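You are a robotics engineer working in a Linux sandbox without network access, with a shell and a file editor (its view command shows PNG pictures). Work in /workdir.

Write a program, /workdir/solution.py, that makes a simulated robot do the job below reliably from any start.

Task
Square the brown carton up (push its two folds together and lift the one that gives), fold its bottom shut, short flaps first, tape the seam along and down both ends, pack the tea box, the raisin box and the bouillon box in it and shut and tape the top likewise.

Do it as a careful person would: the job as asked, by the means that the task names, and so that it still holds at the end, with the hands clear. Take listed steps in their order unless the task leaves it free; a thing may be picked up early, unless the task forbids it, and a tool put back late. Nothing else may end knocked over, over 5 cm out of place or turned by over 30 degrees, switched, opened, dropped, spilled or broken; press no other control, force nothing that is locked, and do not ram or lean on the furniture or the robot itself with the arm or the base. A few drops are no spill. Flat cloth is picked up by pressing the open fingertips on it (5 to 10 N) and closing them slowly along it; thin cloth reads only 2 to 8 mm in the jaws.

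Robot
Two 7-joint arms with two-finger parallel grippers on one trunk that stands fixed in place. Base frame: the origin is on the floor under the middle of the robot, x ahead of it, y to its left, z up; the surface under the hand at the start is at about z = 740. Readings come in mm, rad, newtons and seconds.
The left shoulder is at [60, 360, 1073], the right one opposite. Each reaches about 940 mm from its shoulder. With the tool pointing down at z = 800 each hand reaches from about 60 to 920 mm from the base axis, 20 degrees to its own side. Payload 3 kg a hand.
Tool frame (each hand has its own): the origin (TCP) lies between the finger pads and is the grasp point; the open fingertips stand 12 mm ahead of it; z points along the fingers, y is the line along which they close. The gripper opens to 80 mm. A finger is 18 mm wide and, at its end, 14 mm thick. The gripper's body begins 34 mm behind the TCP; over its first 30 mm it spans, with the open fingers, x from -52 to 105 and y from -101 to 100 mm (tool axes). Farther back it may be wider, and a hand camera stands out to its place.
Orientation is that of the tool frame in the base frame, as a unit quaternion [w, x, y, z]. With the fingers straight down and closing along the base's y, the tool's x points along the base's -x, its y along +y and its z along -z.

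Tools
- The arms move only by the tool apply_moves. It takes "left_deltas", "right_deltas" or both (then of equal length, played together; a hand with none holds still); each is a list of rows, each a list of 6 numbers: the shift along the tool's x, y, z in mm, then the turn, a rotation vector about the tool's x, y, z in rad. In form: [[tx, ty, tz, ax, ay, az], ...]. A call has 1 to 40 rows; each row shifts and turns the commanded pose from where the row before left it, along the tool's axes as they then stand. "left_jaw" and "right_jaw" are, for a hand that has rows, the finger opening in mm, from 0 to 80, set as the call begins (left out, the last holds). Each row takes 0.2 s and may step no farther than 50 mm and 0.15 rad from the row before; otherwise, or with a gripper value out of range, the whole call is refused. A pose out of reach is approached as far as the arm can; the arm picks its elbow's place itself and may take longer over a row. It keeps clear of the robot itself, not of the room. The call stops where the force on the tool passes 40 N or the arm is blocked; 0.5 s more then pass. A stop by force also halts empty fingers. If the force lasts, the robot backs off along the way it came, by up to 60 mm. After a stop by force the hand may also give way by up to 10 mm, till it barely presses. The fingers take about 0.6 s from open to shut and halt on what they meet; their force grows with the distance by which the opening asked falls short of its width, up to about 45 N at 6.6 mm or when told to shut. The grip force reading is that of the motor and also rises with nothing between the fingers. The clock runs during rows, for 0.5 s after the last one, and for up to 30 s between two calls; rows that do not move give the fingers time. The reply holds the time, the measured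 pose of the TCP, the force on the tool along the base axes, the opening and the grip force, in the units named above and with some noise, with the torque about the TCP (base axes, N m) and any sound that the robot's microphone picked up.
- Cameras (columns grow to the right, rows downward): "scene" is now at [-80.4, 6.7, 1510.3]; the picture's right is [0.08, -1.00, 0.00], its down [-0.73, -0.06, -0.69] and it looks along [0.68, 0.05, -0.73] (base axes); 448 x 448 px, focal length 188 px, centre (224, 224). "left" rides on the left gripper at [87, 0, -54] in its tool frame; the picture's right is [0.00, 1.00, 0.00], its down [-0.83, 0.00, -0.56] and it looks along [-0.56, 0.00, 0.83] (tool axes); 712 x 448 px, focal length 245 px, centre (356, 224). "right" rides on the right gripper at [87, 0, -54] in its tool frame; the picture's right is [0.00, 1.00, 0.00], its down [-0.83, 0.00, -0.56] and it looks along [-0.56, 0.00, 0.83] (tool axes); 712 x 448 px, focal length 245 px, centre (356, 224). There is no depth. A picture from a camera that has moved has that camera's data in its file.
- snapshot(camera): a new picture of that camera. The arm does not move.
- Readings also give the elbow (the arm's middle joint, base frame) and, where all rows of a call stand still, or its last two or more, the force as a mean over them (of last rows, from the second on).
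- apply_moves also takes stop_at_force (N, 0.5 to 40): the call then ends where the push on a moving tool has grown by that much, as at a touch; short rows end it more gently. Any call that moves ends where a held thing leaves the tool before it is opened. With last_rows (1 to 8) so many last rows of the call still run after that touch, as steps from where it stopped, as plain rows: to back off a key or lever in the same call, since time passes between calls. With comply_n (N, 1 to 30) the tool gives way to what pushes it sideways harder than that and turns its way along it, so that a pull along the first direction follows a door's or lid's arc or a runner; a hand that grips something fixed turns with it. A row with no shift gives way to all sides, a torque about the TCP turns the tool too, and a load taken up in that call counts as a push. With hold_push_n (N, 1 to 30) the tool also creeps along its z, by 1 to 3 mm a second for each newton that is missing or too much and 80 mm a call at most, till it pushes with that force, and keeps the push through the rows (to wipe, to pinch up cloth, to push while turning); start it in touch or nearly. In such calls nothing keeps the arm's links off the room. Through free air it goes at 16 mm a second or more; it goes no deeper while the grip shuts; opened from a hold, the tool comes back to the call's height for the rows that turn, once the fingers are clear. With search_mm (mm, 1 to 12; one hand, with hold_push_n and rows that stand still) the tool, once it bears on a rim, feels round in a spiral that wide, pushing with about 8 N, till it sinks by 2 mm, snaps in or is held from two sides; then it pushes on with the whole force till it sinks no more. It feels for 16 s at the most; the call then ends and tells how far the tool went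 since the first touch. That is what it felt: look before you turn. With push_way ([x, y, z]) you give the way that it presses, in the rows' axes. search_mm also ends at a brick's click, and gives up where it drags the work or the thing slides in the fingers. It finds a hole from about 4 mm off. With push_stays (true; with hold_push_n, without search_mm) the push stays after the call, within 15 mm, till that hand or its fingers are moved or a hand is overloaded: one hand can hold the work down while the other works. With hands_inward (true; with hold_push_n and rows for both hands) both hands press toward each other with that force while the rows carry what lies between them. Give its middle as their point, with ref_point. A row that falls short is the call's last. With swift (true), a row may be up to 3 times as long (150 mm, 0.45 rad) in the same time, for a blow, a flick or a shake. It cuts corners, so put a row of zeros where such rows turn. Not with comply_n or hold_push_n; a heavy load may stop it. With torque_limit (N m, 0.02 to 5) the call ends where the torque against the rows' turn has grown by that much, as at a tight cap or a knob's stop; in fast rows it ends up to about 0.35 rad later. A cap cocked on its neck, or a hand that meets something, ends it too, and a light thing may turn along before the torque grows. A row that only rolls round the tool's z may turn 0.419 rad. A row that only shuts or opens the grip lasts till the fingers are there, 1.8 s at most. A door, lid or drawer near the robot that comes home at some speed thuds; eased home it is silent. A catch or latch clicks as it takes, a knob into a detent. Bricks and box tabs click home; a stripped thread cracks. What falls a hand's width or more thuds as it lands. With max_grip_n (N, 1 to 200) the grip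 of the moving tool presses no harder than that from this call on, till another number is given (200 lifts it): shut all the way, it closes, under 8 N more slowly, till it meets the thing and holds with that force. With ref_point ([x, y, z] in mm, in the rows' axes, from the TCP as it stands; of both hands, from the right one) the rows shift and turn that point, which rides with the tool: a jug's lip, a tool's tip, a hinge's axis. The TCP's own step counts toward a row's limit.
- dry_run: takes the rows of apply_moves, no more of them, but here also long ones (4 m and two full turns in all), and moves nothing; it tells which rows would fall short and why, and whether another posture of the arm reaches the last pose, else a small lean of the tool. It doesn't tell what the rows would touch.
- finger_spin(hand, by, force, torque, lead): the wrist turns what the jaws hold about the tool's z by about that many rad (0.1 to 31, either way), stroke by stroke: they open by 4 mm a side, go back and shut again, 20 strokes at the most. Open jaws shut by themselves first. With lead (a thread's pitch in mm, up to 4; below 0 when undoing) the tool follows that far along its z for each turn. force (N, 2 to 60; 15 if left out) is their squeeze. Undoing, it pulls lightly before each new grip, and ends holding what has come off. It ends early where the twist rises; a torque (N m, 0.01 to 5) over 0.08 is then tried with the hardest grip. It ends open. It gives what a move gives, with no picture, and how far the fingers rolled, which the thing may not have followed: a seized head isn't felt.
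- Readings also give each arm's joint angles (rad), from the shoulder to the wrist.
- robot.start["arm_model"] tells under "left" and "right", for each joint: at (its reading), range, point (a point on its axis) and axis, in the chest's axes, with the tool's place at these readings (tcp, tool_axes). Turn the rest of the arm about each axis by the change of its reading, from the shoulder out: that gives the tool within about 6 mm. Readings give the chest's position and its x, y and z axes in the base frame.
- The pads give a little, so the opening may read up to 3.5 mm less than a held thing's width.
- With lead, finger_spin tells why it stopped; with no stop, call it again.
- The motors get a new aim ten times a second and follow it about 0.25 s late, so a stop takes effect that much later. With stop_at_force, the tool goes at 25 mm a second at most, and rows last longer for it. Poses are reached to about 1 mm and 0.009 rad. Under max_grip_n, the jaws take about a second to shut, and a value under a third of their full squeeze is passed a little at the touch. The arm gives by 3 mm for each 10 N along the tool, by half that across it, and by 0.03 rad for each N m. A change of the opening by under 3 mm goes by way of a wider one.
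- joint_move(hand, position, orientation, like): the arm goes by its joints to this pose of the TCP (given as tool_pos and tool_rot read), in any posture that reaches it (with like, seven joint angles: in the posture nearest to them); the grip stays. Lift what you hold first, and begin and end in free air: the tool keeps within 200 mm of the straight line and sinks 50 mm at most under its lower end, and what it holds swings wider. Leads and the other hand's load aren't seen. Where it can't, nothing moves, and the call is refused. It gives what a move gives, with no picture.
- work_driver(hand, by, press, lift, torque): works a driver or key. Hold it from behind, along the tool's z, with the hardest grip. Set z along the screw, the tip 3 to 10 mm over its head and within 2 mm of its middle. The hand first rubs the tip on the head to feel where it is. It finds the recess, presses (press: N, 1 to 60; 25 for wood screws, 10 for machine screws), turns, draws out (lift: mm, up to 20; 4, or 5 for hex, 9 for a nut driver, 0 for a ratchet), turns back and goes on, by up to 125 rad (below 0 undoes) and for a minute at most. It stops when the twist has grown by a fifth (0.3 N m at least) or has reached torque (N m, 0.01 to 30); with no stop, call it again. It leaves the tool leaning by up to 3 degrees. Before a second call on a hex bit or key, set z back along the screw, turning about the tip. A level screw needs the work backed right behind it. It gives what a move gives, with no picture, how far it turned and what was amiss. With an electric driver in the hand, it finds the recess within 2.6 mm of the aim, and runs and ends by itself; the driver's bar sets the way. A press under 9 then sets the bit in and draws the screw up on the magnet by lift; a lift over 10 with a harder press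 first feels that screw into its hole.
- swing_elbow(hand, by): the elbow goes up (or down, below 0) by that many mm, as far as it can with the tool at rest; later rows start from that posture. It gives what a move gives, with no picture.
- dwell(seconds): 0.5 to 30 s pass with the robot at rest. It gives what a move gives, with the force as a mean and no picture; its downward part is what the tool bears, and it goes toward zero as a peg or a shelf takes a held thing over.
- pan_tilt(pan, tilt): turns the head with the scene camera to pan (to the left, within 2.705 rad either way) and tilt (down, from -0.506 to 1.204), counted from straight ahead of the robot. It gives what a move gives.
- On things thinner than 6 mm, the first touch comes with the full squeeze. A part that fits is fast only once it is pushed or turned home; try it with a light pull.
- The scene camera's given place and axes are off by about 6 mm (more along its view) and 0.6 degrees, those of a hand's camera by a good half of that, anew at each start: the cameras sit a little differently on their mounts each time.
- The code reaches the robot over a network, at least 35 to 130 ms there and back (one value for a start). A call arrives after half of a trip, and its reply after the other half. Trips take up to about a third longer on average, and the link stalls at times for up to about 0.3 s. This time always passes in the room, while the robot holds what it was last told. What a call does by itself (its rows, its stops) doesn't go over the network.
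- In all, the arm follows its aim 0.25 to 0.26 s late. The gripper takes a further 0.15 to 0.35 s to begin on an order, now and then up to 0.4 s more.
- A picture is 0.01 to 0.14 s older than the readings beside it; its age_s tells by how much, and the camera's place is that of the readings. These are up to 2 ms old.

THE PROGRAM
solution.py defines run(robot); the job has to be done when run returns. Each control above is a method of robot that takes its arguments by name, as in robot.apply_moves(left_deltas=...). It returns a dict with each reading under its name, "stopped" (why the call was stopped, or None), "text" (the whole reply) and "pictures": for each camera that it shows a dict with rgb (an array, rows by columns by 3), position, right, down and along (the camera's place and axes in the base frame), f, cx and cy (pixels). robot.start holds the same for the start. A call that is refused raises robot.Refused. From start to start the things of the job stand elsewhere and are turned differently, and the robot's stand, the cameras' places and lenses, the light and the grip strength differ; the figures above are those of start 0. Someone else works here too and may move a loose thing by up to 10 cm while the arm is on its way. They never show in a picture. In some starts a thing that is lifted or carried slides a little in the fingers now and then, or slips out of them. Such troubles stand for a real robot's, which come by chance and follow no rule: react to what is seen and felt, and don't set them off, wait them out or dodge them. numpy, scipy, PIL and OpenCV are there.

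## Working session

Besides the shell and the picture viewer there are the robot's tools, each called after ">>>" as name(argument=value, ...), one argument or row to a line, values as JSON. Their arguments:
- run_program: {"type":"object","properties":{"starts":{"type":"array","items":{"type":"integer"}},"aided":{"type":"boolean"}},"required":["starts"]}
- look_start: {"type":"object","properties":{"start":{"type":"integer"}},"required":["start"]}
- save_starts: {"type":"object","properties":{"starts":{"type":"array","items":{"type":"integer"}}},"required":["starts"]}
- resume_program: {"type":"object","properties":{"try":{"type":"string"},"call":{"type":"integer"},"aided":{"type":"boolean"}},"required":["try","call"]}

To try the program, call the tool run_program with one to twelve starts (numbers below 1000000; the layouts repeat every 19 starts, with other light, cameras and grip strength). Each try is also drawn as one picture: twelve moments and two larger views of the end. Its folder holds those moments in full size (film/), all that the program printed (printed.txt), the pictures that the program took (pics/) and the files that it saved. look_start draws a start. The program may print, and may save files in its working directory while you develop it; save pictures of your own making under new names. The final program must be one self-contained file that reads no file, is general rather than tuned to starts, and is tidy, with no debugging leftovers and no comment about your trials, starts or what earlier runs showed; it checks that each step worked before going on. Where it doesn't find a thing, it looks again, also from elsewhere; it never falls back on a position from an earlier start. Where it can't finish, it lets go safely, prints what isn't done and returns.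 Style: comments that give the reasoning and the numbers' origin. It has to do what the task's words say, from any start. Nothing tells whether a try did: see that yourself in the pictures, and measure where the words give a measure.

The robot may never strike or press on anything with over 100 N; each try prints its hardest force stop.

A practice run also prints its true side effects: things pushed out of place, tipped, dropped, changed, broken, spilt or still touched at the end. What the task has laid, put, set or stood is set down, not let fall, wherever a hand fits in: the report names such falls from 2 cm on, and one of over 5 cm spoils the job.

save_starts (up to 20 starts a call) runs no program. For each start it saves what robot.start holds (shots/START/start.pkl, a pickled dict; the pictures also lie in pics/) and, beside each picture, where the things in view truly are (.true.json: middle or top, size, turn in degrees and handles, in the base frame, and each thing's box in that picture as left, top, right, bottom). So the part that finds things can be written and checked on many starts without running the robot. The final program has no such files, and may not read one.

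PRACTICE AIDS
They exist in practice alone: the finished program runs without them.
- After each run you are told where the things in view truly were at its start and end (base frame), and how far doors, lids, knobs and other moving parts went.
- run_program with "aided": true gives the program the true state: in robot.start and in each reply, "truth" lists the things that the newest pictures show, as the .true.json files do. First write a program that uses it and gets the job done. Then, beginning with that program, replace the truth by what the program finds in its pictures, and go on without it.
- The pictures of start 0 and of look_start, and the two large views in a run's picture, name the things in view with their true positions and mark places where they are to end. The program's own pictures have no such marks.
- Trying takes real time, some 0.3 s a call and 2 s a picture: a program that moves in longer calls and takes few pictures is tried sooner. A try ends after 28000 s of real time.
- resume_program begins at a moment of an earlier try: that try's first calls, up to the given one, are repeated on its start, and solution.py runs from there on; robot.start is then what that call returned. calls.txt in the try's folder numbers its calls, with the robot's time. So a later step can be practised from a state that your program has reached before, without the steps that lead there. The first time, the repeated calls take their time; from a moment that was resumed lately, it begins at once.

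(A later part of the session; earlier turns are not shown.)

```bash
cd /workdir; ls; ls dev src; wc -l src/*; cat src/p1_geometry.py
```

```text
dev
pics
runs
shots
solution.py
src
start0
dev:
build.py
c1.py
c2.py
dbg.py
e1.py
e10.py
e11.py
e12.py
e13.py
e14.py
e15.py
e16.py
e17.py
e18.py
e19.py
e2.py
e20.py
e21.py
e22.py
e23.py
e3.py
e4.py
e5.py
e6.py
e7.py
e8.py
e9.py
ed.py
k.py
kin.py
last.sh
lastr.sh
lg.sh
lib0.py
mont.py
off.py
pic.py
probe.py
show.sh
sum.sh
tapes.py
tools.py
truth.py
v1.py
wrap.py
x_far.py
x_fine.py
x_grip.py

src:
p1_geometry.py
p2_vision.py
p3_rig.py
p4_job.py
  225 src/p1_geometry.py
  227 src/p2_vision.py
  157 src/p3_rig.py
  743 src/p4_job.py
 1352 total
"""Set up a flat carton, tape its bottom, pack three boxes in it, and shut and tape its top.

Lengths are in mm, angles in degrees, forces in N, places in the robot's base frame.
A pose is a pair (position, 3 x 3 axes).

The carton weighs under 1 N and a crease takes about 0.3 N m to bend, so one hand alone would only
shove it about. Every fold is therefore made by both hands against each other, or by one while the
other holds, and the carton is turned between steps so that the flaps in work lie left and right.
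"""
import contextlib
import copy
import functools
import itertools
import math

import cv2
import numpy as np
from scipy.spatial.transform import Rotation

# ---------------------------------------------------------------- geometry

X, Y, Z = np.eye(3)
SIDES = {"left": 1, "right": -1}
TABLE = 740.0


def vec(*numbers):
    return np.array(numbers, float)


def norm(v):
    return float(np.linalg.norm(v))


def sin(angle):
    return math.sin(math.radians(angle))


def cos(angle):
    return math.cos(math.radians(angle))


def wrap(angle, period=360):
    return (angle + period / 2) % period - period / 2


def span(start, end, step):
    """Even steps from start to end, both included, none longer than step."""
    return np.linspace(start, end, max(1, math.ceil(abs(end - start) / step)) + 1)


def heading(angle):
    return vec(cos(angle), sin(angle), 0)


def turn(axis, angle):
    return cv2.Rodrigues(np.asarray(axis, float) * math.radians(angle))[0]


def axes(fingers, camera_side):
    return np.column_stack([camera_side, np.cross(fingers, camera_side), fingers])


def leaning(out, lean):
    """Axes of a hand whose camera is on the side `out` and whose wrist leans that way from upright."""
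    return axes(-cos(lean) * Z - sin(lean) * out, cos(lean) * out - sin(lean) * Z)


DOWN = leaning(-X, 0)


def with_point(point, R, at):
    """The pose with axes R that brings `point` of the tool frame to the place `at`."""
    return np.asarray(at, float) - R @ np.asarray(point, float), R


class Frame:
    """A place and heading on the table. Heights stay those of the base frame."""

    def __init__(self, x, y, yaw=0.0):
        self.origin, self.yaw, self.R = vec(x, y, 0), yaw, turn(Z, yaw)

    def points(self, P):
        return self.origin + np.asarray(P, float) @ self.R.T

    def local(self, P):
        return (np.asarray(P, float) - self.origin) @ self.R

    def pose(self, pose):
        return self.points(pose[0]), self.R @ pose[1]

    def toward(self, other, part):
        x, y, _ = self.origin + part * (other.origin - self.origin)
        return Frame(x, y, self.yaw + part * (other.yaw - self.yaw))


# ---------------------------------------------------------------- the things, as sets of convex parts

# Each thing has a state, the doubt in each of its numbers before a look, and a blot: the height and
# size of its patch of colour, and how far its middle may be from that of the patch. guises() are
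# the other ways in which it may be found: fallen on another side, half open, with its flaps sprung up.

CUBE = np.array(list(itertools.product((0, 1), repeat=3)), float)

# The carton is 210 x 150 mm inside, of 3.5 mm board. Heights count from the middle of its walls.
LENGTH, WIDTH, BOARD, FLAP = 210.0, 150.0, 3.5, 75.0
END, SIDE = (LENGTH + BOARD) / 2, (WIDTH + BOARD) / 2   # from the middle to a short, a long flap's crease
SHORT_CREASE, LONG_CREASE = 47.0, 51.0                  # the long flaps fold over the short ones
SEALED = LONG_CREASE + BOARD / 2                        # to the outside of a shut end
OPEN = LONG_CREASE + FLAP                               # to the edge of an open one

BOXES = {"raisin": (85.0, 54.0, 30.0), "bouillon": (75.0, 45.0, 32.0), "tea": (105.0, 56.0, 40.0)}

# The tape gun lies on its side. Its frame has x from the handle toward the roller, and z up.
GUN_HEIGHT = 29.0                       # of that frame over the table
# The gun is held on its handle, as near the roll as the fingers fit. Even there its weight turns it
# between the pads till the handle's end lies against the hand, at 19 degrees; so it is taken that way.
GUN_GRIP, GUN_HOLD = vec(-41, -16.7, 0), leaning(-X, 19)
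GUN_ROLLER = vec(142, -50.5, 0)
ROLLER_RADIUS, HANDLE_WIDTH = 12.0, 22.0


def block(low, high):
    return np.asarray(low, float) + CUBE * np.subtract(high, low)


GUN_HANDLE = np.vstack([block(vec(-152.5, -27.7, -17) + bevel, vec(-22, -5.7, 15) - bevel) for bevel in 3.5 - 3.5 * np.eye(3)])
GUN_HUB = np.array([(37 + 37.4 * cos(angle), 9.8 + 37.4 * sin(angle), 24) for angle in range(0, 360, 15)])


class Gun:
    """State: x, y, yaw. Only the red parts are matched, since the roll has the carton's colour."""
    name, colour = "tape gun", "red"
    blot = 785, 120, 110

    def __init__(self, flipped=False):
        self.flipped = flipped
        self.state, self.doubt = np.zeros(3), vec(30, 30, 15)

    def frame(self):
        return Frame(*self.state[:3])

    def guises(self):
        return [{"flipped": not self.flipped}]

    def parts(self, state):
        shapes = [GUN_HANDLE * (1, -1, -1)] if self.flipped else [GUN_HANDLE, GUN_HUB]
        return [Frame(*state).points(part + (TABLE + GUN_HEIGHT) * Z) for part in shapes]


class Box:
    """State: x, y, yaw. The size is given as it lies: length, width, height."""
    blot = 760, 60, 30

    def __init__(self, name, size):
        self.name, self.colour, self.size = name + " box", name, vec(*size)
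        self.state, self.doubt = np.zeros(3), vec(30, 30, 20)

    def frame(self):
        return Frame(*self.state[:3])

    def guises(self):
        return [{"size": self.size[[0, 2, 1]]}]

    def parts(self, state):
        return [Frame(*state).points((CUBE - (0.5, 0.5, 0)) * self.size + TABLE * Z)]


class Carton:
    """State: x, y, yaw, the angle between its walls, and how far the four flaps in work are folded in.

    Its own axes are a (along the seam), b (across) and c (out of the end in work). Standing or
    lying, yaw is the heading of a; on end, that of c. The flaps are those at +a, -a, +b and -b.
    """
    name, colour = "carton", "card"
    blot = 747, 260, 70
    ATTITUDES = {"standing": np.eye(3), "lying": np.column_stack([X, Z, -Y]), "on end": np.column_stack([-Z, Y, X])}

    def __init__(self, attitude, sealed, x, y, yaw, corner=90.0, flaps=(0, 0, 0, 0)):
        self.attitude, self.sealed = attitude, sealed     # sealed: the end that is not in work is shut
        self.state = vec(x, y, yaw, corner, *flaps)
        self.doubt = vec(30, 30, 15, 5, 10, 10, 10, 10)

    def frame(self, quarter=0):
        """The carton's place; with quarter = 90, turned so that the seam runs along the frame's y."""
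        x, y, yaw = self.state[:3]
        return Frame(x, y, yaw - quarter)

    @property
    def middle(self):
        """Height of the walls' middle when it stands."""
        return TABLE + (SEALED if self.sealed else OPEN)

    @property
    def rim(self):
        return self.middle + LONG_CREASE

    @property
    def flaps(self):
        return self.state[4:]

    def guises(self):
        if self.attitude == "lying":
            return [{"state": vec(*self.state[:3], corner, 0, 0, 0, 0), "doubt": vec(30, 30, 15, 10, 1, 1, 1, 1)}
                    for corner in (163, 138, 114)]
        return [{"state": vec(*self.state[:4], *np.minimum(self.flaps, (60, 60, 42, 42)))}]

    def parts(self, state):
        a, b = X * LENGTH / 2, heading(state[3]) * WIDTH / 2
        panels = []
        for (middle, along, crease), fold in zip(
                ((a, b, SHORT_CREASE), (-a, -b, SHORT_CREASE), (b, -a, LONG_CREASE), (-b, a, LONG_CREASE)), state[4:]):
            out = vec(along[1], -along[0], 0) / norm(along)
            centre = middle + out * BOARD / 2
            panels.append((centre - crease * Z, 2 * along, BOARD * out, 2 * crease * Z))
            # The slots between the flaps take about 2.5 mm off each of their sides.
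            slotted = 2 * along * (1 - 2.5 / norm(along))
            for up, angle in ((Z, fold), (-Z, 90.0 * self.sealed)):
                panels.append((centre + crease * up, slotted, BOARD * (cos(angle) * out + sin(angle) * up),
                               FLAP * (cos(angle) * up - sin(angle) * out)))
        panels = np.array(panels)
        corners = (panels[:, :1] + (CUBE - (0.5, 0.5, 0)) @ panels[:, 1:]) @ self.ATTITUDES[self.attitude].T
        height = {"standing": self.middle, "lying": TABLE + BOARD + b[1], "on end": TABLE + BOARD + LENGTH / 2}
        return list(Frame(*state[:3]).points(corners + height[self.attitude] * Z))
```

```bash
cd /workdir; cat src/p2_vision.py src/p3_rig.py
```

```text
# ---------------------------------------------------------------- seeing

# Colours are judged by log(R/G) and log(B/G), which shade does not change. The table is the
# reference for a camera's cast; white lies at WHITE from it. Glare only moves a colour toward
# white, so each material keeps its direction from there: (hue from, hue to, least saturation).
TABLE_CAST, WHITE = vec(-0.105, -0.165), vec(0.07, 0.16)
HUES = {"table": (227, 266, 0.07), "card": (288, 334, 0.12), "red": (336, 375, 0.33),
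        "tea": (185, 225, 0.11), "raisin": (25, 85, 0.07), "bouillon": (267, 289, 0.2)}


class View:
    """One picture, with its camera's geometry and its pixels sorted by material."""

    def __init__(self, picture, cast, mount):
        self.mount, self.floor = mount, False
        self.eye = vec(*picture["position"])
        self.axes = np.column_stack([picture["right"], picture["down"], picture["along"]])
        self.focal, self.centre = picture["f"], vec(picture["cx"], picture["cy"]) - 0.5
        self.rgb = cv2.GaussianBlur(np.asarray(picture["rgb"], np.float32), (0, 0), 0.8)
        self.shape = self.rgb.shape[:2]
        logs = np.log(self.rgb + 4)
        chroma = logs[..., [0, 2]] - logs[..., [1]]
        self.cast = self.table_colour(chroma, cast)
        self.tint = (chroma - self.cast - WHITE).astype(np.float32)
        self.saturation = np.hypot(self.tint[..., 0], self.tint[..., 1])
        self.hue = np.degrees(np.arctan2(self.tint[..., 1], self.tint[..., 0]))

    def table_colour(self, chroma, guess):
        """The commonest colour near the guess, among unclipped pixels where the table should be."""
        x, y = self.ground(TABLE)
        bright = self.rgb.max(axis=2)
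        sample = chroma[(x > 590) & (x < 950) & (y > -750) & (y < 330) & (bright > 40) & (bright < 240)][::7]
        for radius in (0.17, 0.1, 0.06, 0.04, 0.04):
            near = sample[np.linalg.norm(sample - guess, axis=1) < radius]
            if len(near) > 150:
                guess = np.median(near, axis=0)
        return guess

    def camera(self):
        """Place and axes of the camera, corrected by how it sits on its mount."""
        return self.eye + self.axes @ self.mount[:3], self.axes @ cv2.Rodrigues(np.radians(self.mount[3:]))[0]

    def project(self, points):
        eye, R = self.camera()
        seen = (points - eye) @ R
        return self.centre + self.focal * seen[..., :2] / np.maximum(seen[..., 2:], 1.0)

    def ground(self, height):
        """x and y at which each pixel's ray comes down to that height."""
        eye, R = self.camera()
        rows, columns = np.indices(self.shape, dtype=np.float32)
        u, v = (columns - self.centre[0]) / self.focal, (rows - self.centre[1]) / self.focal
        ray = [R[i, 0] * u + R[i, 1] * v + R[i, 2] for i in range(3)]
        reach = (height - eye[2]) / np.minimum(ray[2], -1e-3)
        return eye[0] + reach * ray[0], eye[1] + reach * ray[1]

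    def mask(self, colour):
        low, high, saturation = HUES[colour]
        return ((self.hue - low) % 360 < high - low) & (self.saturation > saturation)

    def evidence(self, colour):
        """1 on that colour, 0 on others, and in between on what is grey: print, glare or the robot."""
        own = np.where(self.floor & (colour == "card"), np.nan, 1)
        return np.where(self.mask(colour), own, np.where(self.saturation < 0.07, 0.3, 0)).astype(np.float32)

    def leave_out_floor(self, table):
        """The floor is as brown as the carton, so brown seen past the table's edge tells nothing."""
        x, y = self.ground(TABLE)
        self.floor = (x < table.front + 3) | (y > table.left - 3)

    def read(self, image, pixels, outside=0.0):
        flat = np.asarray(pixels, np.float32).reshape(-1, pixels.shape[-2], 2)
        values = cv2.remap(image, flat, None, cv2.INTER_LINEAR, borderValue=(outside,) * 3)
        return values.reshape(pixels.shape[:-1] + image.shape[2:])

    def holds(self, pixels, border=3):
        return np.all((pixels > border) & (pixels < vec(*self.shape[::-1]) - border - 1), axis=-1)


def outline(view, parts, spacing=5.0):
    """Points on the outline of the parts in a view: their two corners, the share of the second, the normal."""
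    pixels = view.project(np.vstack(parts))
    hulls, first = [], 0
    for part in parts:
        hulls.append(first + cv2.convexHull(pixels[first:first + len(part)].astype(np.float32), returnPoints=False)[:, 0])
        first += len(part)
    start, end = np.concatenate(hulls), np.concatenate([np.roll(hull, -1) for hull in hulls])
    edges = pixels[end] - pixels[start]
    lengths = np.maximum(np.linalg.norm(edges, axis=1), 1e-6)
    normals = edges[:, ::-1] * (1, -1) / lengths[:, None]
    counts = np.minimum(np.round(lengths / spacing), 60).astype(int)
    edge = np.repeat(np.arange(len(counts)), counts)
    share = np.concatenate([(np.arange(n) + 0.5) / max(n, 1) for n in counts])[:, None]
    corners = np.vstack(parts)
    at = view.project(corners[start[edge]] * (1 - share) + corners[end[edge]] * share)
    keep = view.holds(at)
    bounds = np.cumsum([0] + [len(hull) for hull in hulls[:-1]])
    for beyond in (1.0, 4.0):
        depth = (at + beyond * normals[edge]) @ normals.T - np.sum(pixels[start] * normals, axis=1)
        keep &= np.maximum.reduceat(depth, bounds, axis=1).min(axis=1) > 0 if len(at) else keep
    return start[edge][keep], end[edge][keep], share[keep], normals[edge][keep], at[keep]


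def find_edges(view, evidence, at, normals, reach):
    """How far along each normal the colour ends, in pixels, and whether it clearly does."""
    steps = np.arange(-reach - 4, reach + 4.5, 1.0)
    profile = view.read(evidence, at[:, None] + steps[:, None] * normals[:, None], np.nan)
    drop = np.nan_to_num(sum(profile[:, 4 - k:len(steps) - 4 - k] - profile[:, 4 + k:len(steps) - 4 + k]
                             for k in range(1, 5)) / 4)
    best = np.argmax(drop * (1 - 0.3 * (steps[4:-4] / reach) ** 2), axis=1)
    found = drop[np.arange(len(at)), best] > 0.4
    # Colour bleeds a little across an edge; the edge itself is where the picture changes fastest.
    fine = steps[4:-4][best][:, None] + np.arange(-2.25, 2.3, 0.5)
    change = np.sum(np.diff(view.read(view.rgb, at[:, None] + fine[..., None] * normals[:, None]), axis=1) ** 2, axis=2)
    weight = change ** 2 + 1e-6
    return np.sum(weight * (fine[:, 1:] - 0.25), axis=1) / weight.sum(axis=1), found


def fit(things, views, reaches=(14, 10, 6, 4, 3, 3), mounts=()):
    """Moves the things, and the given camera mounts, till the outlines lie on the pictures' edges.

    Returns the share of outline points that then lie on an edge.
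    """
    unknowns = [thing.state for thing in things] + list(mounts)
    # A hand's camera sits about 3.5 mm and 0.35 degrees off its stated place.
    doubt = np.concatenate([thing.doubt for thing in things] + [vec(3, 3, 3, 0.3, 0.3, 0.3)] * len(mounts))
    prior = np.concatenate(unknowns)
    slots = [(array, i) for array in unknowns for i in range(len(array))]
    evidence = {(thing, view): view.evidence(thing.colour) for thing in things for view in views}
    matches = []

    def misses():
        corners = {thing: np.vstack(thing.parts(thing.state)) for thing in things}
        return np.concatenate([
            np.sum((view.project(corners[thing][a] * (1 - share) + corners[thing][b] * share) - edge) * normals, axis=1)
            for thing, view, a, b, share, normals, edge in matches])

    for reach in reaches:
        matches, total = [], 0
        for thing, view in evidence:
            a, b, share, normals, at = outline(view, thing.parts(thing.state))
            if len(at):
                offset, ok = find_edges(view, evidence[thing, view], at, normals, reach)
                matches.append((thing, view, a[ok], b[ok], share[ok], normals[ok], (at + offset[:, None] * normals)[ok]))
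                total += np.sum(np.isfinite(view.read(evidence[thing, view], at + 4 * normals)))
        if sum(len(match[2]) for match in matches) < 8:
            return 0.0
        miss, slopes = misses(), []
        for array, i in slots:
            array[i] += 0.01
            slopes.append((misses() - miss) / 0.01)
            array[i] -= 0.01
        slopes, step = np.array(slopes).T, np.zeros(len(slots))
        for tolerance in (reach, reach / 2, reach / 3, reach / 3):
            # Neighbouring points err alike, so each counts as a measurement good to about 2 pixels.
            weighted = slopes.T * (0.25 / (1 + ((miss + slopes @ step) / tolerance) ** 2) ** 2)
            step = np.linalg.solve(weighted @ slopes + np.diag(doubt ** -2.0),
                                   (prior - np.concatenate(unknowns)) / doubt ** 2 - weighted @ miss)
        for (array, i), change in zip(slots, step):
            array[i] += change
    return float(np.sum(np.abs(misses()) < 2.0) / max(total, len(miss)))


def search(thing, views, radius, yaws):
    """Puts the thing at the place and heading, around its present ones, where most of it has its colour."""
    chance = np.random.default_rng(0)
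    parts = thing.parts(thing.state)
    body = thing.frame().local(np.vstack([chance.dirichlet(np.full(len(part), 1.2 / len(part)), 180 // len(parts)) @ part
                                          for part in parts]))
    steps = np.linspace(-radius, radius, 21)
    shifts = np.array([(x, y, 0) for x in steps for y in steps]) + thing.frame().origin
    images = [cv2.GaussianBlur(np.nan_to_num(view.evidence(thing.colour), nan=0.5), (0, 0), 3) for view in views]
    yaws = thing.state[2] + np.asarray(yaws, float)
    scores = np.array([sum(view.read(image, view.project(shifts[:, None] + body @ turn(Z, yaw).T), 0.3).mean(axis=1)
                           for view, image in zip(views, images)) for yaw in yaws])
    k, i = np.unravel_index(np.argmax(scores), scores.shape)
    thing.state[:3] = shifts[i, 0], shifts[i, 1], yaws[k]


def patch(views, colour, height, size, table):
    """Where on the table the views show most of a colour within a square of that size."""
    cell = 5.0
    x, y = np.meshgrid(np.arange(table.front, table.front + 480, cell), np.arange(table.left - 1320, table.left, cell))
    grid = np.dstack([x, y, np.full(x.shape, height)])
    votes, looks = np.zeros(x.shape, np.float32), np.zeros(x.shape, np.float32)
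    for view in views:
        pixels = view.project(grid)
        votes += view.read(view.mask(colour) * np.minimum(view.saturation / 0.3, 1), pixels)
        looks += view.holds(pixels)
    cells = int(size / cell) | 1
    density = cv2.GaussianBlur(votes / np.maximum(looks, 1), (0, 0), cells / 3, borderType=cv2.BORDER_CONSTANT)
    best = np.unravel_index(np.argmax(density), density.shape)
    return x[best], y[best]


def match(thing, views, radius, table):
    """Fits the thing after a search within that radius of its place, or all over the table for None."""
    if radius is None:
        height, size, radius = thing.blot
        thing.state[:2] = patch(views, thing.colour, height, size, table)
    if radius:
        search(thing, views, radius, range(-180, 180, 8) if isinstance(thing, Gun) else range(-90, 90, 6))
    return fit([thing], views)


def darkness(views, frame, x):
    """How much darker than the card beside it the flat carton's flaps are along a line at that x."""
    rows = [end * y for end in (-1, 1) for y in range(60, 121, 5)]
    grid = frame.points([[(x + across, y, TABLE + 2 * BOARD) for across in range(-12, 13)] for y in rows])
    lines = [view.read(view.rgb, view.project(grid)).mean(axis=2) + 1 for view in views if view.holds(view.project(grid)).all()]
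    return sum(1 - np.median(line.min(axis=1) / np.median(line, axis=1)) for line in lines)


class Table:
    """The table's front edge (x) and left edge (y), found where its colour ends."""

    def __init__(self, views):
        x, y = np.meshgrid(np.arange(420, 760, 2.0), np.arange(-400, 700, 2.0), indexing="ij")
        grid = np.dstack([x, y, np.full(x.shape, TABLE)])
        votes = sum(view.read(view.mask("table").astype(np.float32), view.project(grid)) for view in views)
        green = votes / np.maximum(sum(view.holds(view.project(grid)) for view in views), 1)
        rows = green[:, y[0] < 300].mean(axis=1)
        self.front = float(x[np.argmax(rows[8:] - rows[:-8]) + 4, 0])
        columns = green[(x[:, 0] > self.front + 10) & (x[:, 0] < self.front + 70)].mean(axis=0)
        self.left = float(y[0, np.argmax(np.cumsum((columns - 0.5) * (y[0] > 150)))])


# ---------------------------------------------------------------- moving

class Trouble(Exception):
    """A step that did not work, in words."""


SHOULDERS = {hand: vec(60, 360 * side, 1073) for hand, side in SIDES.items()}
# Joint angles with the elbow up and a little outward, for a hand above the work.
ELBOW_UP = [0.1, 0.0, 0.3, 2.2, 0.25, 0.8, -0.9]
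# The two edges of the fingertips: on the camera's side, which is the lower one when the hand leans, and opposite.
HEEL, TOE = vec(9, 0, 12), vec(-9, 0, 12)


def reaches(hand, pose):
    """Whether the arm is long enough: its wrist joint lies 209 behind the TCP and 88 off the tool's axis."""
    x, y, z = (SHOULDERS[hand] - pose[0]) @ pose[1]
    return math.hypot(math.hypot(x, y) - 88, z + 209) < 705     # 719 with the elbow straight


def shifted(pose, by):
    return pose[0] + by, pose[1]


def row(start, end):
    """Shift and turn from one pose to another, in the axes of the first."""
    return np.concatenate([(end[0] - start[0]) @ start[1], Rotation.from_matrix(start[1].T @ end[1]).as_rotvec()])


def after(pose, step):
    return pose[0] + pose[1] @ step[:3], pose[1] @ cv2.Rodrigues(step[3:])[0]


def both(value):
    return dict.fromkeys(SIDES, value)


class Rig:
    """The robot, moved by poses in the base frame."""

    def __init__(self, robot):
        self.robot, self.reply = robot, robot.start
        self.aim = {hand: self.pose(hand) for hand in SIDES}
        self.mounts = {hand: np.zeros(6) for hand in SIDES}
        self.casts = both(TABLE_CAST)

    def pose(self, hand):
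        w, x, y, z = self.reply[hand + "_tool_rot"]
        return vec(*self.reply[hand + "_tool_pos"]), Rotation.from_quat([x, y, z, w]).as_matrix()

    def force(self, hand):
        return vec(*self.reply[hand + "_wrist_force"])

    def width(self, hand):
        return self.reply[hand + "_width"]

    def heard(self, sound):
        return sound in str(self.reply.get("heard"))

    def look(self, *hands):
        return [View(self.robot.snapshot(camera=hand)["pictures"][hand], self.casts[hand], self.mounts[hand])
                for hand in hands]

    def call(self, control, **arguments):
        try:
            self.reply = control(**arguments)
        except self.robot.Refused as refusal:
            raise Trouble(str(refusal)) from refusal
        return self.reply["stopped"]

    def move(self, legs, step=40.0, jaws=None, rest=0, **options):
        """Leads the hands straight from leg to leg (each a dict of hand: pose), `step` mm in 0.2 s at most.

        Returns whether a touch that was asked for ended the move. Any other stop is a Trouble.
        """
        jaws = jaws or {}
        hands = [hand for hand in SIDES if hand in jaws or any(hand in leg for leg in legs)]
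        track = [dict(self.aim)]
        for leg in legs:
            start = track[-1]
            ways = {hand: row(start[hand], leg.get(hand, start[hand])) for hand in hands}
            count = int(max(max(norm(way[:3]) / step, norm(way[3:]) / 0.14) for way in ways.values()) - 0.01) + 1
            track += [{hand: after(start[hand], ways[hand] * k / count) for hand in hands} for k in range(1, count + 1)]
        track += track[-1:] * rest
        for first in range(0, len(track) - 1, 40):
            part = track[first:first + 41]
            rows = {hand + "_deltas": [row(a[hand], b[hand]).tolist() for a, b in zip(part, part[1:])] for hand in hands}
            openings = {hand + "_jaw": float(width) for hand, width in jaws.items() if first == 0}
            stop = self.call(self.robot.apply_moves, **rows, **openings, **options)
            short = "out of reach" in self.reply["text"]
            for hand in hands:
                # Rows count from the commanded pose. After a stop that is where the hand stands. An unloaded
                # hand is within 1 mm of it, so leaning on the reading then keeps errors from adding up.
                trust = 1 if stop or short else vec(0.5, 0.5, 0.5, 0.1, 0.1, 0.1) * (norm(self.force(hand)) < 1.5)
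                self.aim[hand] = after(part[-1][hand], trust * row(part[-1][hand], self.pose(hand)))
            if stop and "as much as was asked" in stop:
                return True
            if stop or short and max(norm(self.aim[hand][0] - part[-1][hand][0]) for hand in hands) > 20:
                raise Trouble(stop or "a pose is out of reach")
        return False

    def unwind(self, hand):
        """The arm picks its elbow's place itself, and in time lets it wander inward, into the other's way."""
        if abs(self.reply[hand + "_joint angles"][2] - ELBOW_UP[2]) > 0.5:
            self.call(self.robot.joint_move, hand=hand, position=self.reply[hand + "_tool_pos"],
                      orientation=self.reply[hand + "_tool_rot"], like=ELBOW_UP)
            self.aim[hand] = self.pose(hand)

    def go(self, hand, *poses, jaw=None, **options):
        return self.move([{hand: pose} for pose in poses], jaws=None if jaw is None else {hand: jaw}, **options)

    def shift(self, hand, by, **options):
        return self.go(hand, shifted(self.aim[hand], by), **options)

    def press(self, hand, toward, least, weight=0.0):
        """Shifts the hand till it presses with `least` or a little more, or what it holds pries the jaws apart."""
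        width, way = self.width(hand), 0.0
        for _ in range(9):
            excess = (weight - self.force(hand)) @ toward - least
            if 0 < excess < 6 or self.width(hand) > width + 0.6:
                return way * toward
            # The arm gives by about 1 mm for each newton at the roller.
            step = np.clip(2 - excess, -4, 4)
            self.shift(hand, step * toward, rest=5)
            way += step
        raise Trouble(f"the {hand} hand does not bear on the carton")

    def grip(self, hand, width, force=200):
        self.go(hand, self.aim[hand], jaw=width, max_grip_n=force)
        return self.width(hand)


# ---------------------------------------------------------------- poses of the hands at the carton

# A finger's corners along its length: it thickens from 14 at its end to 25 near the gripper's body.
FINGERS = np.array([(x, side * np.interp(z, (-22, -5), (25, 14)), z)
                    for x in (-9, 9) for side in (-1, 1) for z in np.arange(-34, 12.1, 0.5)])


def at_flap(crease, out, fold, radius, R, inside=False):
    """Fingers with axes R against a flap that is folded in by `fold`, their tips `radius` from its crease."""
    along = cos(fold) * Z - sin(fold) * out
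    face = (cos(fold) * out + sin(fold) * Z) * (-1 if inside else 1)
    corners = (FINGERS - 12 * Z) @ R.T
    sunk = -(corners[radius + corners @ along <= FLAP] @ face).min()
    return with_point(12 * Z, R, crease + radius * along + (sunk + BOARD / 2) * face)


def clamp(frame, x, z, half, pitch):
    """Both hands against opposite walls. They lean by 45 degrees, so that only the fingertips touch."""
    return {hand: frame.pose(with_point(TOE, turn(Y, pitch) @ leaning(side * Y, 45), (x, side * half, z)))
            for hand, side in SIDES.items()}


def on_seam(frame, x, y, z):
    """The open left hand turned across the seam by 15 degrees, so that a fingertip is on each long flap."""
    return frame.pose(with_point(HEEL, leaning(heading(105), 45), (x, y, z)))
```

```bash
cd /workdir; sed -n 1,380p src/p4_job.py
```

```text
# ---------------------------------------------------------------- the job

# Where the hands go for the first look: x, y and the heading of the camera's side. Seeing the same
# things with the hand turned three ways tells how each camera sits on its mount.
SURVEY = [{"left": (590, 180, 180), "right": (590, -330, 180)},
          {"left": (620, 20, 230), "right": (620, -430, 130)},
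          {"left": (690, 190, 100), "right": (690, -500, 260)}]
SEEN, SURE = 0.55, 0.75     # shares of its outline at which a thing counts as found, and the search ends
WORK_ROOM = 230.0   # the leaning hands and their cameras come low within this of the carton's middle
OVER_FLAPS = 970.0  # a box carried at this height clears the upright flap
TAIL = 45.0         # the tape goes this far down each end: just short of half the wall, as on the placard
HOLD = 16.0         # pressed down this hard, the carton stays put under the roller
# For packing a box is held by its top 10 mm, with the camera tipped up, so that the hand stays over the rim.
PACKING_GRIP = {"leans": (-12,), "depth": -2.0}


def footprint(thing, frame=None):
    """The rectangle that a thing covers where it is, or would cover at `frame`."""
    corners = thing.frame().local(np.vstack(thing.parts(thing.state)))
    return (frame or thing.frame()).points(block(corners.min(axis=0), corners.max(axis=0))[[0, 2, 6, 4]])[:, :2]


def finger_room(box, frame=None):
    """The rectangle that the fingers need to come down on a box: 8 of play and 14 of finger on each side."""
    half = vec(14, box.size[1] / 2 + 24, 0)
    return (frame or box.frame()).points(block(-half, half)[[0, 2, 6, 4]])[:, :2]


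def gap(first, second):
    """The widest gap between two rectangles across any of their sides; below 0 they overlap."""
    sides = np.array([corners[i + 1] - corners[i] for corners in (first, second) for i in (0, 1)])
    a, b = (corners @ (sides.T / np.linalg.norm(sides, axis=1)) for corners in (first, second))
    return float(np.maximum(a.min(axis=0) - b.max(axis=0), b.min(axis=0) - a.max(axis=0)).max())


class Job:
    def __init__(self, robot):
        self.rig = Rig(robot)
        self.table = self.spot = self.gun_home = None
        self.carton = Carton("lying", False, 0, 0, 60, corner=178)
        self.carton.doubt[3:] = 0.01
        self.gun = Gun()
        self.boxes = [Box(name, size) for name, size in BOXES.items()]
        self.loads = {}     # hand: the pose at which it took up what it carries

    # ---- looking

    def find(self, thing, views):
        """Fits the thing where it was last, else near there, else anywhere. Returns whether it is seen."""
        best, found = SEEN, None
        for radius in (0, 40, 120, None):
            for guise in [{}] + thing.guises():
                guess = copy.deepcopy(thing)
                vars(guess).update(guise)
                quality = match(guess, views, radius, self.table) - 0.08 * bool(guise)
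                if quality > best:
                    best, found = quality, guess
                if best > SURE and radius == 0:
                    break
            if best > SURE:
                break
        if found:
            vars(thing).update(vars(found))
        return found is not None

    def look(self, *hands):
        views = self.rig.look(*hands)
        for view in views:
            view.leave_out_floor(self.table)
        return views

    def survey(self):
        """Finds the table's edges and the things on it, and how the cameras sit."""
        things, views = [self.carton, self.gun] + self.boxes, []
        for offset in (vec(0, 0, 1020), vec(-40, -70, 1110), vec(20, 70, 970)):
            for stops in SURVEY:
                self.rig.move([{hand: (vec(x, y, 0) + offset, leaning(heading(side), 0))
                                for hand, (x, y, side) in stops.items()}], jaws=both(0))
                views = views[-4:] + self.rig.look(*SIDES)
            self.rig.casts = {hand: view.cast for hand, view in zip(SIDES, views)}
            self.table = Table(views)
            for view in views:
                view.leave_out_floor(self.table)
            for thing in things:
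                match(thing, views, None, self.table)
            fit(things, views, (10, 8, 6, 4, 3), list(self.rig.mounts.values()))
            missing = [thing.name for thing in things if not self.find(thing, views)]
            if not missing:
                break
        else:
            raise Trouble("not to be seen: " + ", ".join(missing))
        # Near the front edge the arms reach the far end of the seam; to the right there is room for the boxes.
        self.spot = Frame(max(645, self.table.front + 92), -30)
        # The flat carton's outline is the same after a half turn, but the slots between its upper
        # flaps lie off its middle, away from the fold that gives.
        frame = self.carton.frame()
        ahead, behind = (darkness(views, frame, end * (LENGTH - WIDTH) / 2) for end in (1, -1))
        print("SLOT", round(ahead, 2), round(behind, 2), frame.yaw)
        self.carton.state[2] = 90 + wrap(frame.yaw - 90 + 180 * (behind > ahead))

    def lookout(self, hand, rise=0.0):
        """A pose above and beside the work, from which the camera has the whole carton in view."""
        out = heading(180 - 65 * SIDES[hand])
        height = self.carton.rim + 190 if self.carton.attitude == "standing" else 1050
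        return self.spot.origin + 155 * out + (height + rise) * Z, leaning(out, 15)

    def step_aside(self, *hands):
        self.rig.move([{hand: shifted(self.lookout(hand), 230 * SIDES[hand] * Y) for hand in hands}])

    def see_carton(self, hands=tuple(SIDES)):
        for rise in (0, 70):
            self.rig.move([{hand: self.lookout(hand, rise) for hand in hands}], jaws=dict.fromkeys(hands, 0))
            for hand in hands:
                self.rig.unwind(hand)
            views = self.look(*hands)
            if self.find(self.carton, views):
                return views
        raise Trouble("the carton does not look as it should")

    @contextlib.contextmanager
    def leading_to(self, carton):
        """For work that should make the carton like this. Even if it is cut short, a look tells whether it did."""
        try:
            yield
        except Trouble as trouble:
            print("Cut short:", trouble)
            self.let_go()
        before, self.carton = self.carton, carton
        try:
            self.see_carton()
        except Trouble:
            self.carton = before
            raise

    def feel(self, hands, axis, least, what):
        if min(abs(self.rig.force(hand) @ axis) for hand in hands) < least:
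            raise Trouble(f"{what} is not under the fingers")

    # ---- handling loose things

    def drag(self, hand, place, path, twist, jaw, depth):
        """Slides a thing over the table under the fingertips, which grip better than the table does."""
        out = turn(Z, -twist / 2) @ ((SHOULDERS[hand] - place) * (1, 1, 0))
        poses = [with_point(HEEL, leaning(out / norm(out), lean), place[2] * Z) for lean in (0, 10, 20, 30, 40)]
        start, *stops = (Frame(*(place + by)[:2], twist * k / len(path)) for k, by in enumerate([0] + path))
        pose = next((pose for pose in poses if reaches(hand, start.pose(pose))), poses[-1])
        self.rig.go(hand, *(start.pose(shifted(pose, up * Z)) for up in (110, 60)), jaw=jaw)
        self.rig.go(hand, start.pose(shifted(pose, -12 * Z)), stop_at_force=6)
        rise = self.rig.pose(hand)[0][2] - pose[0][2]
        if abs(rise) < 10:
            pressed = shifted(pose, (rise - depth) * Z)
            self.rig.go(hand, *(frame.pose(pressed) for frame in [start] + stops), step=8)
        self.rig.shift(hand, 110 * Z)

    def hover(self, hand, thing, grasp):
        """Brings the hand over a thing, and follows it till a picture from there shows it where it was thought."""
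        for _ in range(5):
            before = thing.state.copy()
            self.rig.go(hand, shifted(grasp(), 110 * Z), jaw=80)
            if not self.find(thing, self.look(hand)):
                self.seek(hand, thing)
            elif norm(thing.state - before) < 12:
                return
        raise Trouble(f"the {thing.name} does not stay in its place")

    def seek(self, hand, thing):
        """Looks for a thing from several places, and in each way that it can lie."""
        views = []
        self.rig.shift(hand, (1040 - self.rig.aim[hand][0][2]) * Z)
        for x, y, side in (stops[hand] for stops in SURVEY):
            self.rig.go(hand, (vec(x, y + 100 * SIDES[hand], 1040), leaning(heading(side), 0)))
            views += self.look(hand)
            if self.find(thing, views):
                return
        raise Trouble(f"the {thing.name} is not to be seen")

    def take(self, hand, pose, width, force, lift):
        """Grips what is at the pose and lifts it. Returns whether it came along."""
        self.rig.go(hand, shifted(pose, 45 * Z), jaw=width + 16, step=20)
        if not self.rig.go(hand, pose, stop_at_force=8) and abs(self.rig.grip(hand, 0, force) - width) < 6:
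            self.loads[hand] = pose
            return self.carry(hand, shifted(pose, lift * Z))
        self.rig.grip(hand, width + 16)
        self.rig.go(hand, shifted(pose, 110 * Z))
        return False

    def carry(self, hand, *poses, **options):
        """Moves with a thing in the hand. Returns whether it is still there."""
        try:
            self.rig.go(hand, *poses, **{"step": 30, **options})
        except Trouble:
            self.rig.shift(hand, 0 * Z, rest=4)
            if self.rig.width(hand) > 12:
                raise
        if self.rig.width(hand) <= 12:
            print("Something slipped out of the", hand, "hand.")
            del self.loads[hand]
        return hand in self.loads

    def put(self, hand, pose):
        """Sets what the hand carries down by feel, since it may have slid in the fingers."""
        height = np.clip(self.rig.aim[hand][0][2] - pose[0][2], 40, 200)
        if (self.carry(hand, shifted(pose, height * Z), shifted(pose, 40 * Z))
                and self.carry(hand, shifted(pose, -6 * Z), stop_at_force=6)):
            self.rig.grip(hand, self.rig.width(hand) + 16)
            del self.loads[hand]
            self.rig.shift(hand, 110 * Z)

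    def hold_on(self, box, leans=(0, 10, -10, 20, -20), depth=8.0):
        """A grip across the box's width, in the box's frame; None if the left arm or its fingers cannot get there."""
        if self.room(box, box.frame()) < -2:
            return None
        box.state[2] = 120 + wrap(box.state[2] - 120, 180)      # the half turn that suits the wrist
        holds = ((vec(0, 0, TABLE + box.size[2] - depth), leaning(X, lean)) for lean in leans)
        return next((hold for hold in holds if reaches("left", box.frame().pose(hold))), None)

    def approach(self, box, **grip):
        """Hovers over a box, or as near as the arm gets."""
        def grasp():
            hold = self.hold_on(box, **grip)
            if hold:
                return box.frame().pose(hold)
            out = (SHOULDERS["left"] - box.frame().origin) * (1, 1, 0)
            return box.frame().origin + out * max(0, 1 - 780 / norm(out)) + (TABLE + 40) * Z, leaning(out / norm(out), 15)
        self.hover("left", box, grasp)
        return self.hold_on(box, **grip)

    def room(self, box, place, mine=finger_room, theirs=footprint):
        """The least gap between a rectangle of the box at that place and one of each other box."""
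        return min((gap(mine(box, place), theirs(other)) for other in self.boxes if other is not box), default=math.inf)

    def parking_place(self, box):
        """The free place nearest the table's front left corner, with room for the fingers at every box."""
        half = box.size / 2
        for x in np.arange(self.table.front + half[1] + 15, 810, 4):
            for y in np.arange(min(self.table.left - half[0] - 8, 420), self.spot.origin[1] + WORK_ROOM + half[0], -8):
                place = Frame(x, y, 90)
                if (self.room(box, place, footprint) > 12 and self.room(box, place) > 2
                        and self.room(box, place, footprint, finger_room) > 2):
                    return place
        return None

    def pull_free(self, box):
        """Drags a box that is too far away, or too near another for the fingers, to where it can be gripped."""
        now, carton = box.frame(), footprint(self.carton)

        def cost(by):
            end = Frame(*(now.origin + by)[:2], now.yaw)
            x, y = footprint(box, end).T
            gaps = [x.min() - self.table.front, self.table.left - y.max(), gap(footprint(box, end), carton) - 20,
                    self.room(box, now.toward(end, 0.5), footprint), self.room(box, end, footprint), self.room(box, end)]
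            too_far = max(0, norm((end.origin - SHOULDERS["left"])[:2]) - 770)
            return sum(3 * max(0, 6 - width) for width in gaps) + too_far + 0.1 * norm(by)

        by = min((length * heading(way) for length in (25, 50, 80) for way in range(0, 360, 20)), key=cost)
        far = {hand: norm((now.origin - SHOULDERS[hand])[:2]) for hand in SIDES}
        hand, idle = ("right", "left") if far["left"] > max(far["right"], 880) else ("left", "right")
        # The fingers press toward the arm's side, but 20 inside the edge, so that the box does not tip.
        inner = np.maximum(box.size[:2] / 2 - 20, 0)
        near = np.clip(0.06 * now.local(SHOULDERS[hand])[:2], -inner, inner)
        self.step_aside(idle)
        self.drag(hand, now.points((*near, TABLE + box.size[2])), [by], 0, jaw=0, depth=2)
        self.step_aside("right")
        box.state[:2] += by[:2]

    def out_of_the_way(self, box):
        return (footprint(box)[:, 1].min() > self.spot.origin[1] + WORK_ROOM - 6
                and self.hold_on(box, **PACKING_GRIP) is not None)

    def park(self, box):
        """Takes a box one step toward the side of the table: drags it free, or carries it there."""
        hold = self.approach(box)
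        if hold is None:
            return self.pull_free(box)
        place = self.parking_place(box)
        if place and self.take("left", box.frame().pose(hold), box.size[1], 25, lift=60):
            self.put("left", place.pose(hold))
            box.state[:] = *self.rig.aim["left"][0][:2], place.yaw
            if not self.find(box, self.look("left")):
                self.seek("left", box)

    def clear_room(self):
        """Parks the boxes that lie where the carton will be worked on, or too far away to be packed."""
        for _ in range(12):
            waiting = [box for box in self.boxes if not self.out_of_the_way(box)]
            if not waiting:
                return
            box = min(waiting, key=lambda other: (self.hold_on(other) is None, other.state[0]))
            if not self.parking_place(box):
                # A box that lies askew at the side wastes room there.
                box = max(self.boxes, key=lambda other: (other not in waiting) * (1 + abs(cos(other.state[2]))))
            self.park(box)
        raise Trouble("the boxes are still in the way")

    # ---- setting the carton up

    def lay_straight(self):
        """Slides the flat carton to the work spot, with its folds left and right."""
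        goal = Frame(self.table.front + 112, self.spot.origin[1] - 70, 90)
        for _ in range(8):
            self.see_carton()
            now = self.carton.frame()
            way, twist = goal.origin - now.origin, wrap(goal.yaw - now.yaw)
            if norm(way) < 15 and abs(twist) < 7:
                return
            # It is turned only at the spot, where its corners sweep nothing.
            twist = np.clip(twist, -50, 50) if norm(way) < 50 or abs(twist) < 8 else 0
            # Friction lets it turn much more easily while it also slides, so a turn goes by a detour.
            self.drag("right", now.origin + (TABLE + 2 * BOARD) * Z, [way / 2 - min(40, 3 * abs(twist)) * Y, way], twist, 80, 9)
            self.carton.state[:3] += *way[:2], twist
        raise Trouble("the flat carton would not slide into place")

    def open_up(self):
        """Pushes the two folds together and lifts the right one, which gives, along its arc."""
        if self.carton.state[3] > 170:
            self.lay_straight()
        rig, fold, first = self.rig, (LENGTH + WIDTH) / 2, 178 - self.carton.state[3]
        x, y, _ = self.carton.frame().points((WIDTH / 2 * (cos(first) - 1), 0, 0))
        # As it opens the carton is slid to the right, so that the left hand's camera stays clear of the boxes.
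        start, end = (Frame(x, at, self.carton.state[2] - 90) for at in (y, self.spot.origin[1] - 125))

        def left(frame, angle, push, up=0.0):
            # These fingers stay 3 over the table, on which they would jam, and lean back as their wall comes over.
            z, lean, overhang = (np.interp(angle, (0, 50, 65, 90, 100, 115), values) for values in (
                (3.3, 4.5, 8, 13, 20, 35), (2, 4, 11, 22, 31, 44), (0, 1.5, 0.5, 2, 5, 18)))
            return frame.pose(with_point(TOE, leaning(Y, lean), (0, fold + overhang - push, TABLE + z + up)))

        def right(frame, angle, push, up=0.0):
            return frame.pose(with_point(TOE - 7 * Z, leaning(-Y, -11 - angle / 4),
                                         (0, WIDTH * (1 - cos(angle)) + push - fold, TABLE + 9 + WIDTH * sin(angle) + up)))

        def hands(frame, angle, push, up=0.0):
            return {"left": left(frame, angle, push, up), "right": right(frame, angle, push, up + 4 * (angle < 10))}

        with self.leading_to(Carton("lying", False, *end.points((0, 30, 0))[:2], end.yaw + 90, corner=114)):
            rig.move([hands(start, first, -15, 110)], jaws=both(60))
            rig.move([hands(start, first, -10, 14)], step=20)
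            rig.move([hands(start, first, -10, up) for up in (-2, 0)], step=2)
            # Only the flat carton needs a hard push, of about 20 N.
            arc = [hands(start.toward(end, np.interp(angle, (max(first, 60), 105), (0, 1))), angle,
                         np.interp(angle, (8, 20, 35, 60), (11, 9, 5, 2))) for angle in span(first, 115, 8)]
            rig.move(arc[:2], step=3, rest=5)
            rig.move(arc[2:] + [{"right": right(end, angle, 0)} for angle in (105, 95, 85, 75)], step=7.5)
            rig.move([{"left": shifted(rig.aim["left"], vec(0, 30, 130)), "right": shifted(rig.aim["right"], vec(0, -60, 60))}])
        if self.carton.state[3] > 130:
            raise Trouble("the carton fell flat again")

    def stand_up(self):
        """Takes the open sleeve between both hands and tips it onto one end, at the work spot."""
        rig, frame, spot = self.rig, self.carton.frame(90), self.spot
        squeeze, lying, standing = END - 3.5, BOARD + WIDTH / 2, TABLE + OPEN
        with self.leading_to(Carton("standing", False, *spot.origin[:2], 92, corner=78)):
            rig.move([clamp(frame, 0, TABLE + lying + 130, 180, -20), clamp(frame, 0, TABLE + lying, 145, -40)], jaws=both(50))
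            rig.move([clamp(frame, 0, TABLE + lying, half, -40) for half in (135, 125, 118, 113, 109, 106, squeeze)])
            rig.move([clamp(frame.toward(spot, tip / 90), 0, TABLE + 8 + OPEN * sin(tip) + lying * cos(tip), squeeze, tip - 40)
                      for tip in span(0, 90, 5)] + [clamp(spot, 0, standing - 1, squeeze, 50)], step=6)
            rig.move([clamp(spot, 0, standing, half, 50) for half in (107, 111, 116, 122, 130)]
                     + [clamp(spot, 0, standing + 60, 190, 20), clamp(spot, 0, standing + OPEN + 50, 190, 0)])

    def square(self):
        """Shears the sleeve past square by as much as its corners spring back, about 40 degrees."""
        def hands(frame, shear, half, z=TABLE + OPEN):
            return {hand: frame.pose(with_point(TOE, leaning(side * Y, 45),
                                                (side * END * sin(shear), side * (half - END * (1 - cos(shear))), z)))
                    for hand, side in SIDES.items()}

        shear = 38.0
        for _ in range(4):
            frame, high = self.carton.frame(90), TABLE + 2 * OPEN + 50
            self.rig.move([hands(frame, 0, 190, high), hands(frame, 0, 160)], jaws=both(80))
            closing = [hands(frame, 0, END + room) for room in (30, 22, 15, 8, 3, -2)]
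            shearing = [hands(frame, angle, END - 6) for angle in span(0, shear, 3)]
            self.rig.move(closing + shearing, rest=3)
            self.rig.move(shearing[::-1] + closing[::-1] + [hands(frame, 0, 180, high)])
            self.carton.state[3] = 88
            self.see_carton()
            # The short flaps clear the long ones while the corners are within 2.6 degrees of square.
            if abs(self.carton.state[3] - 90.5) < 1.8:
                return
```

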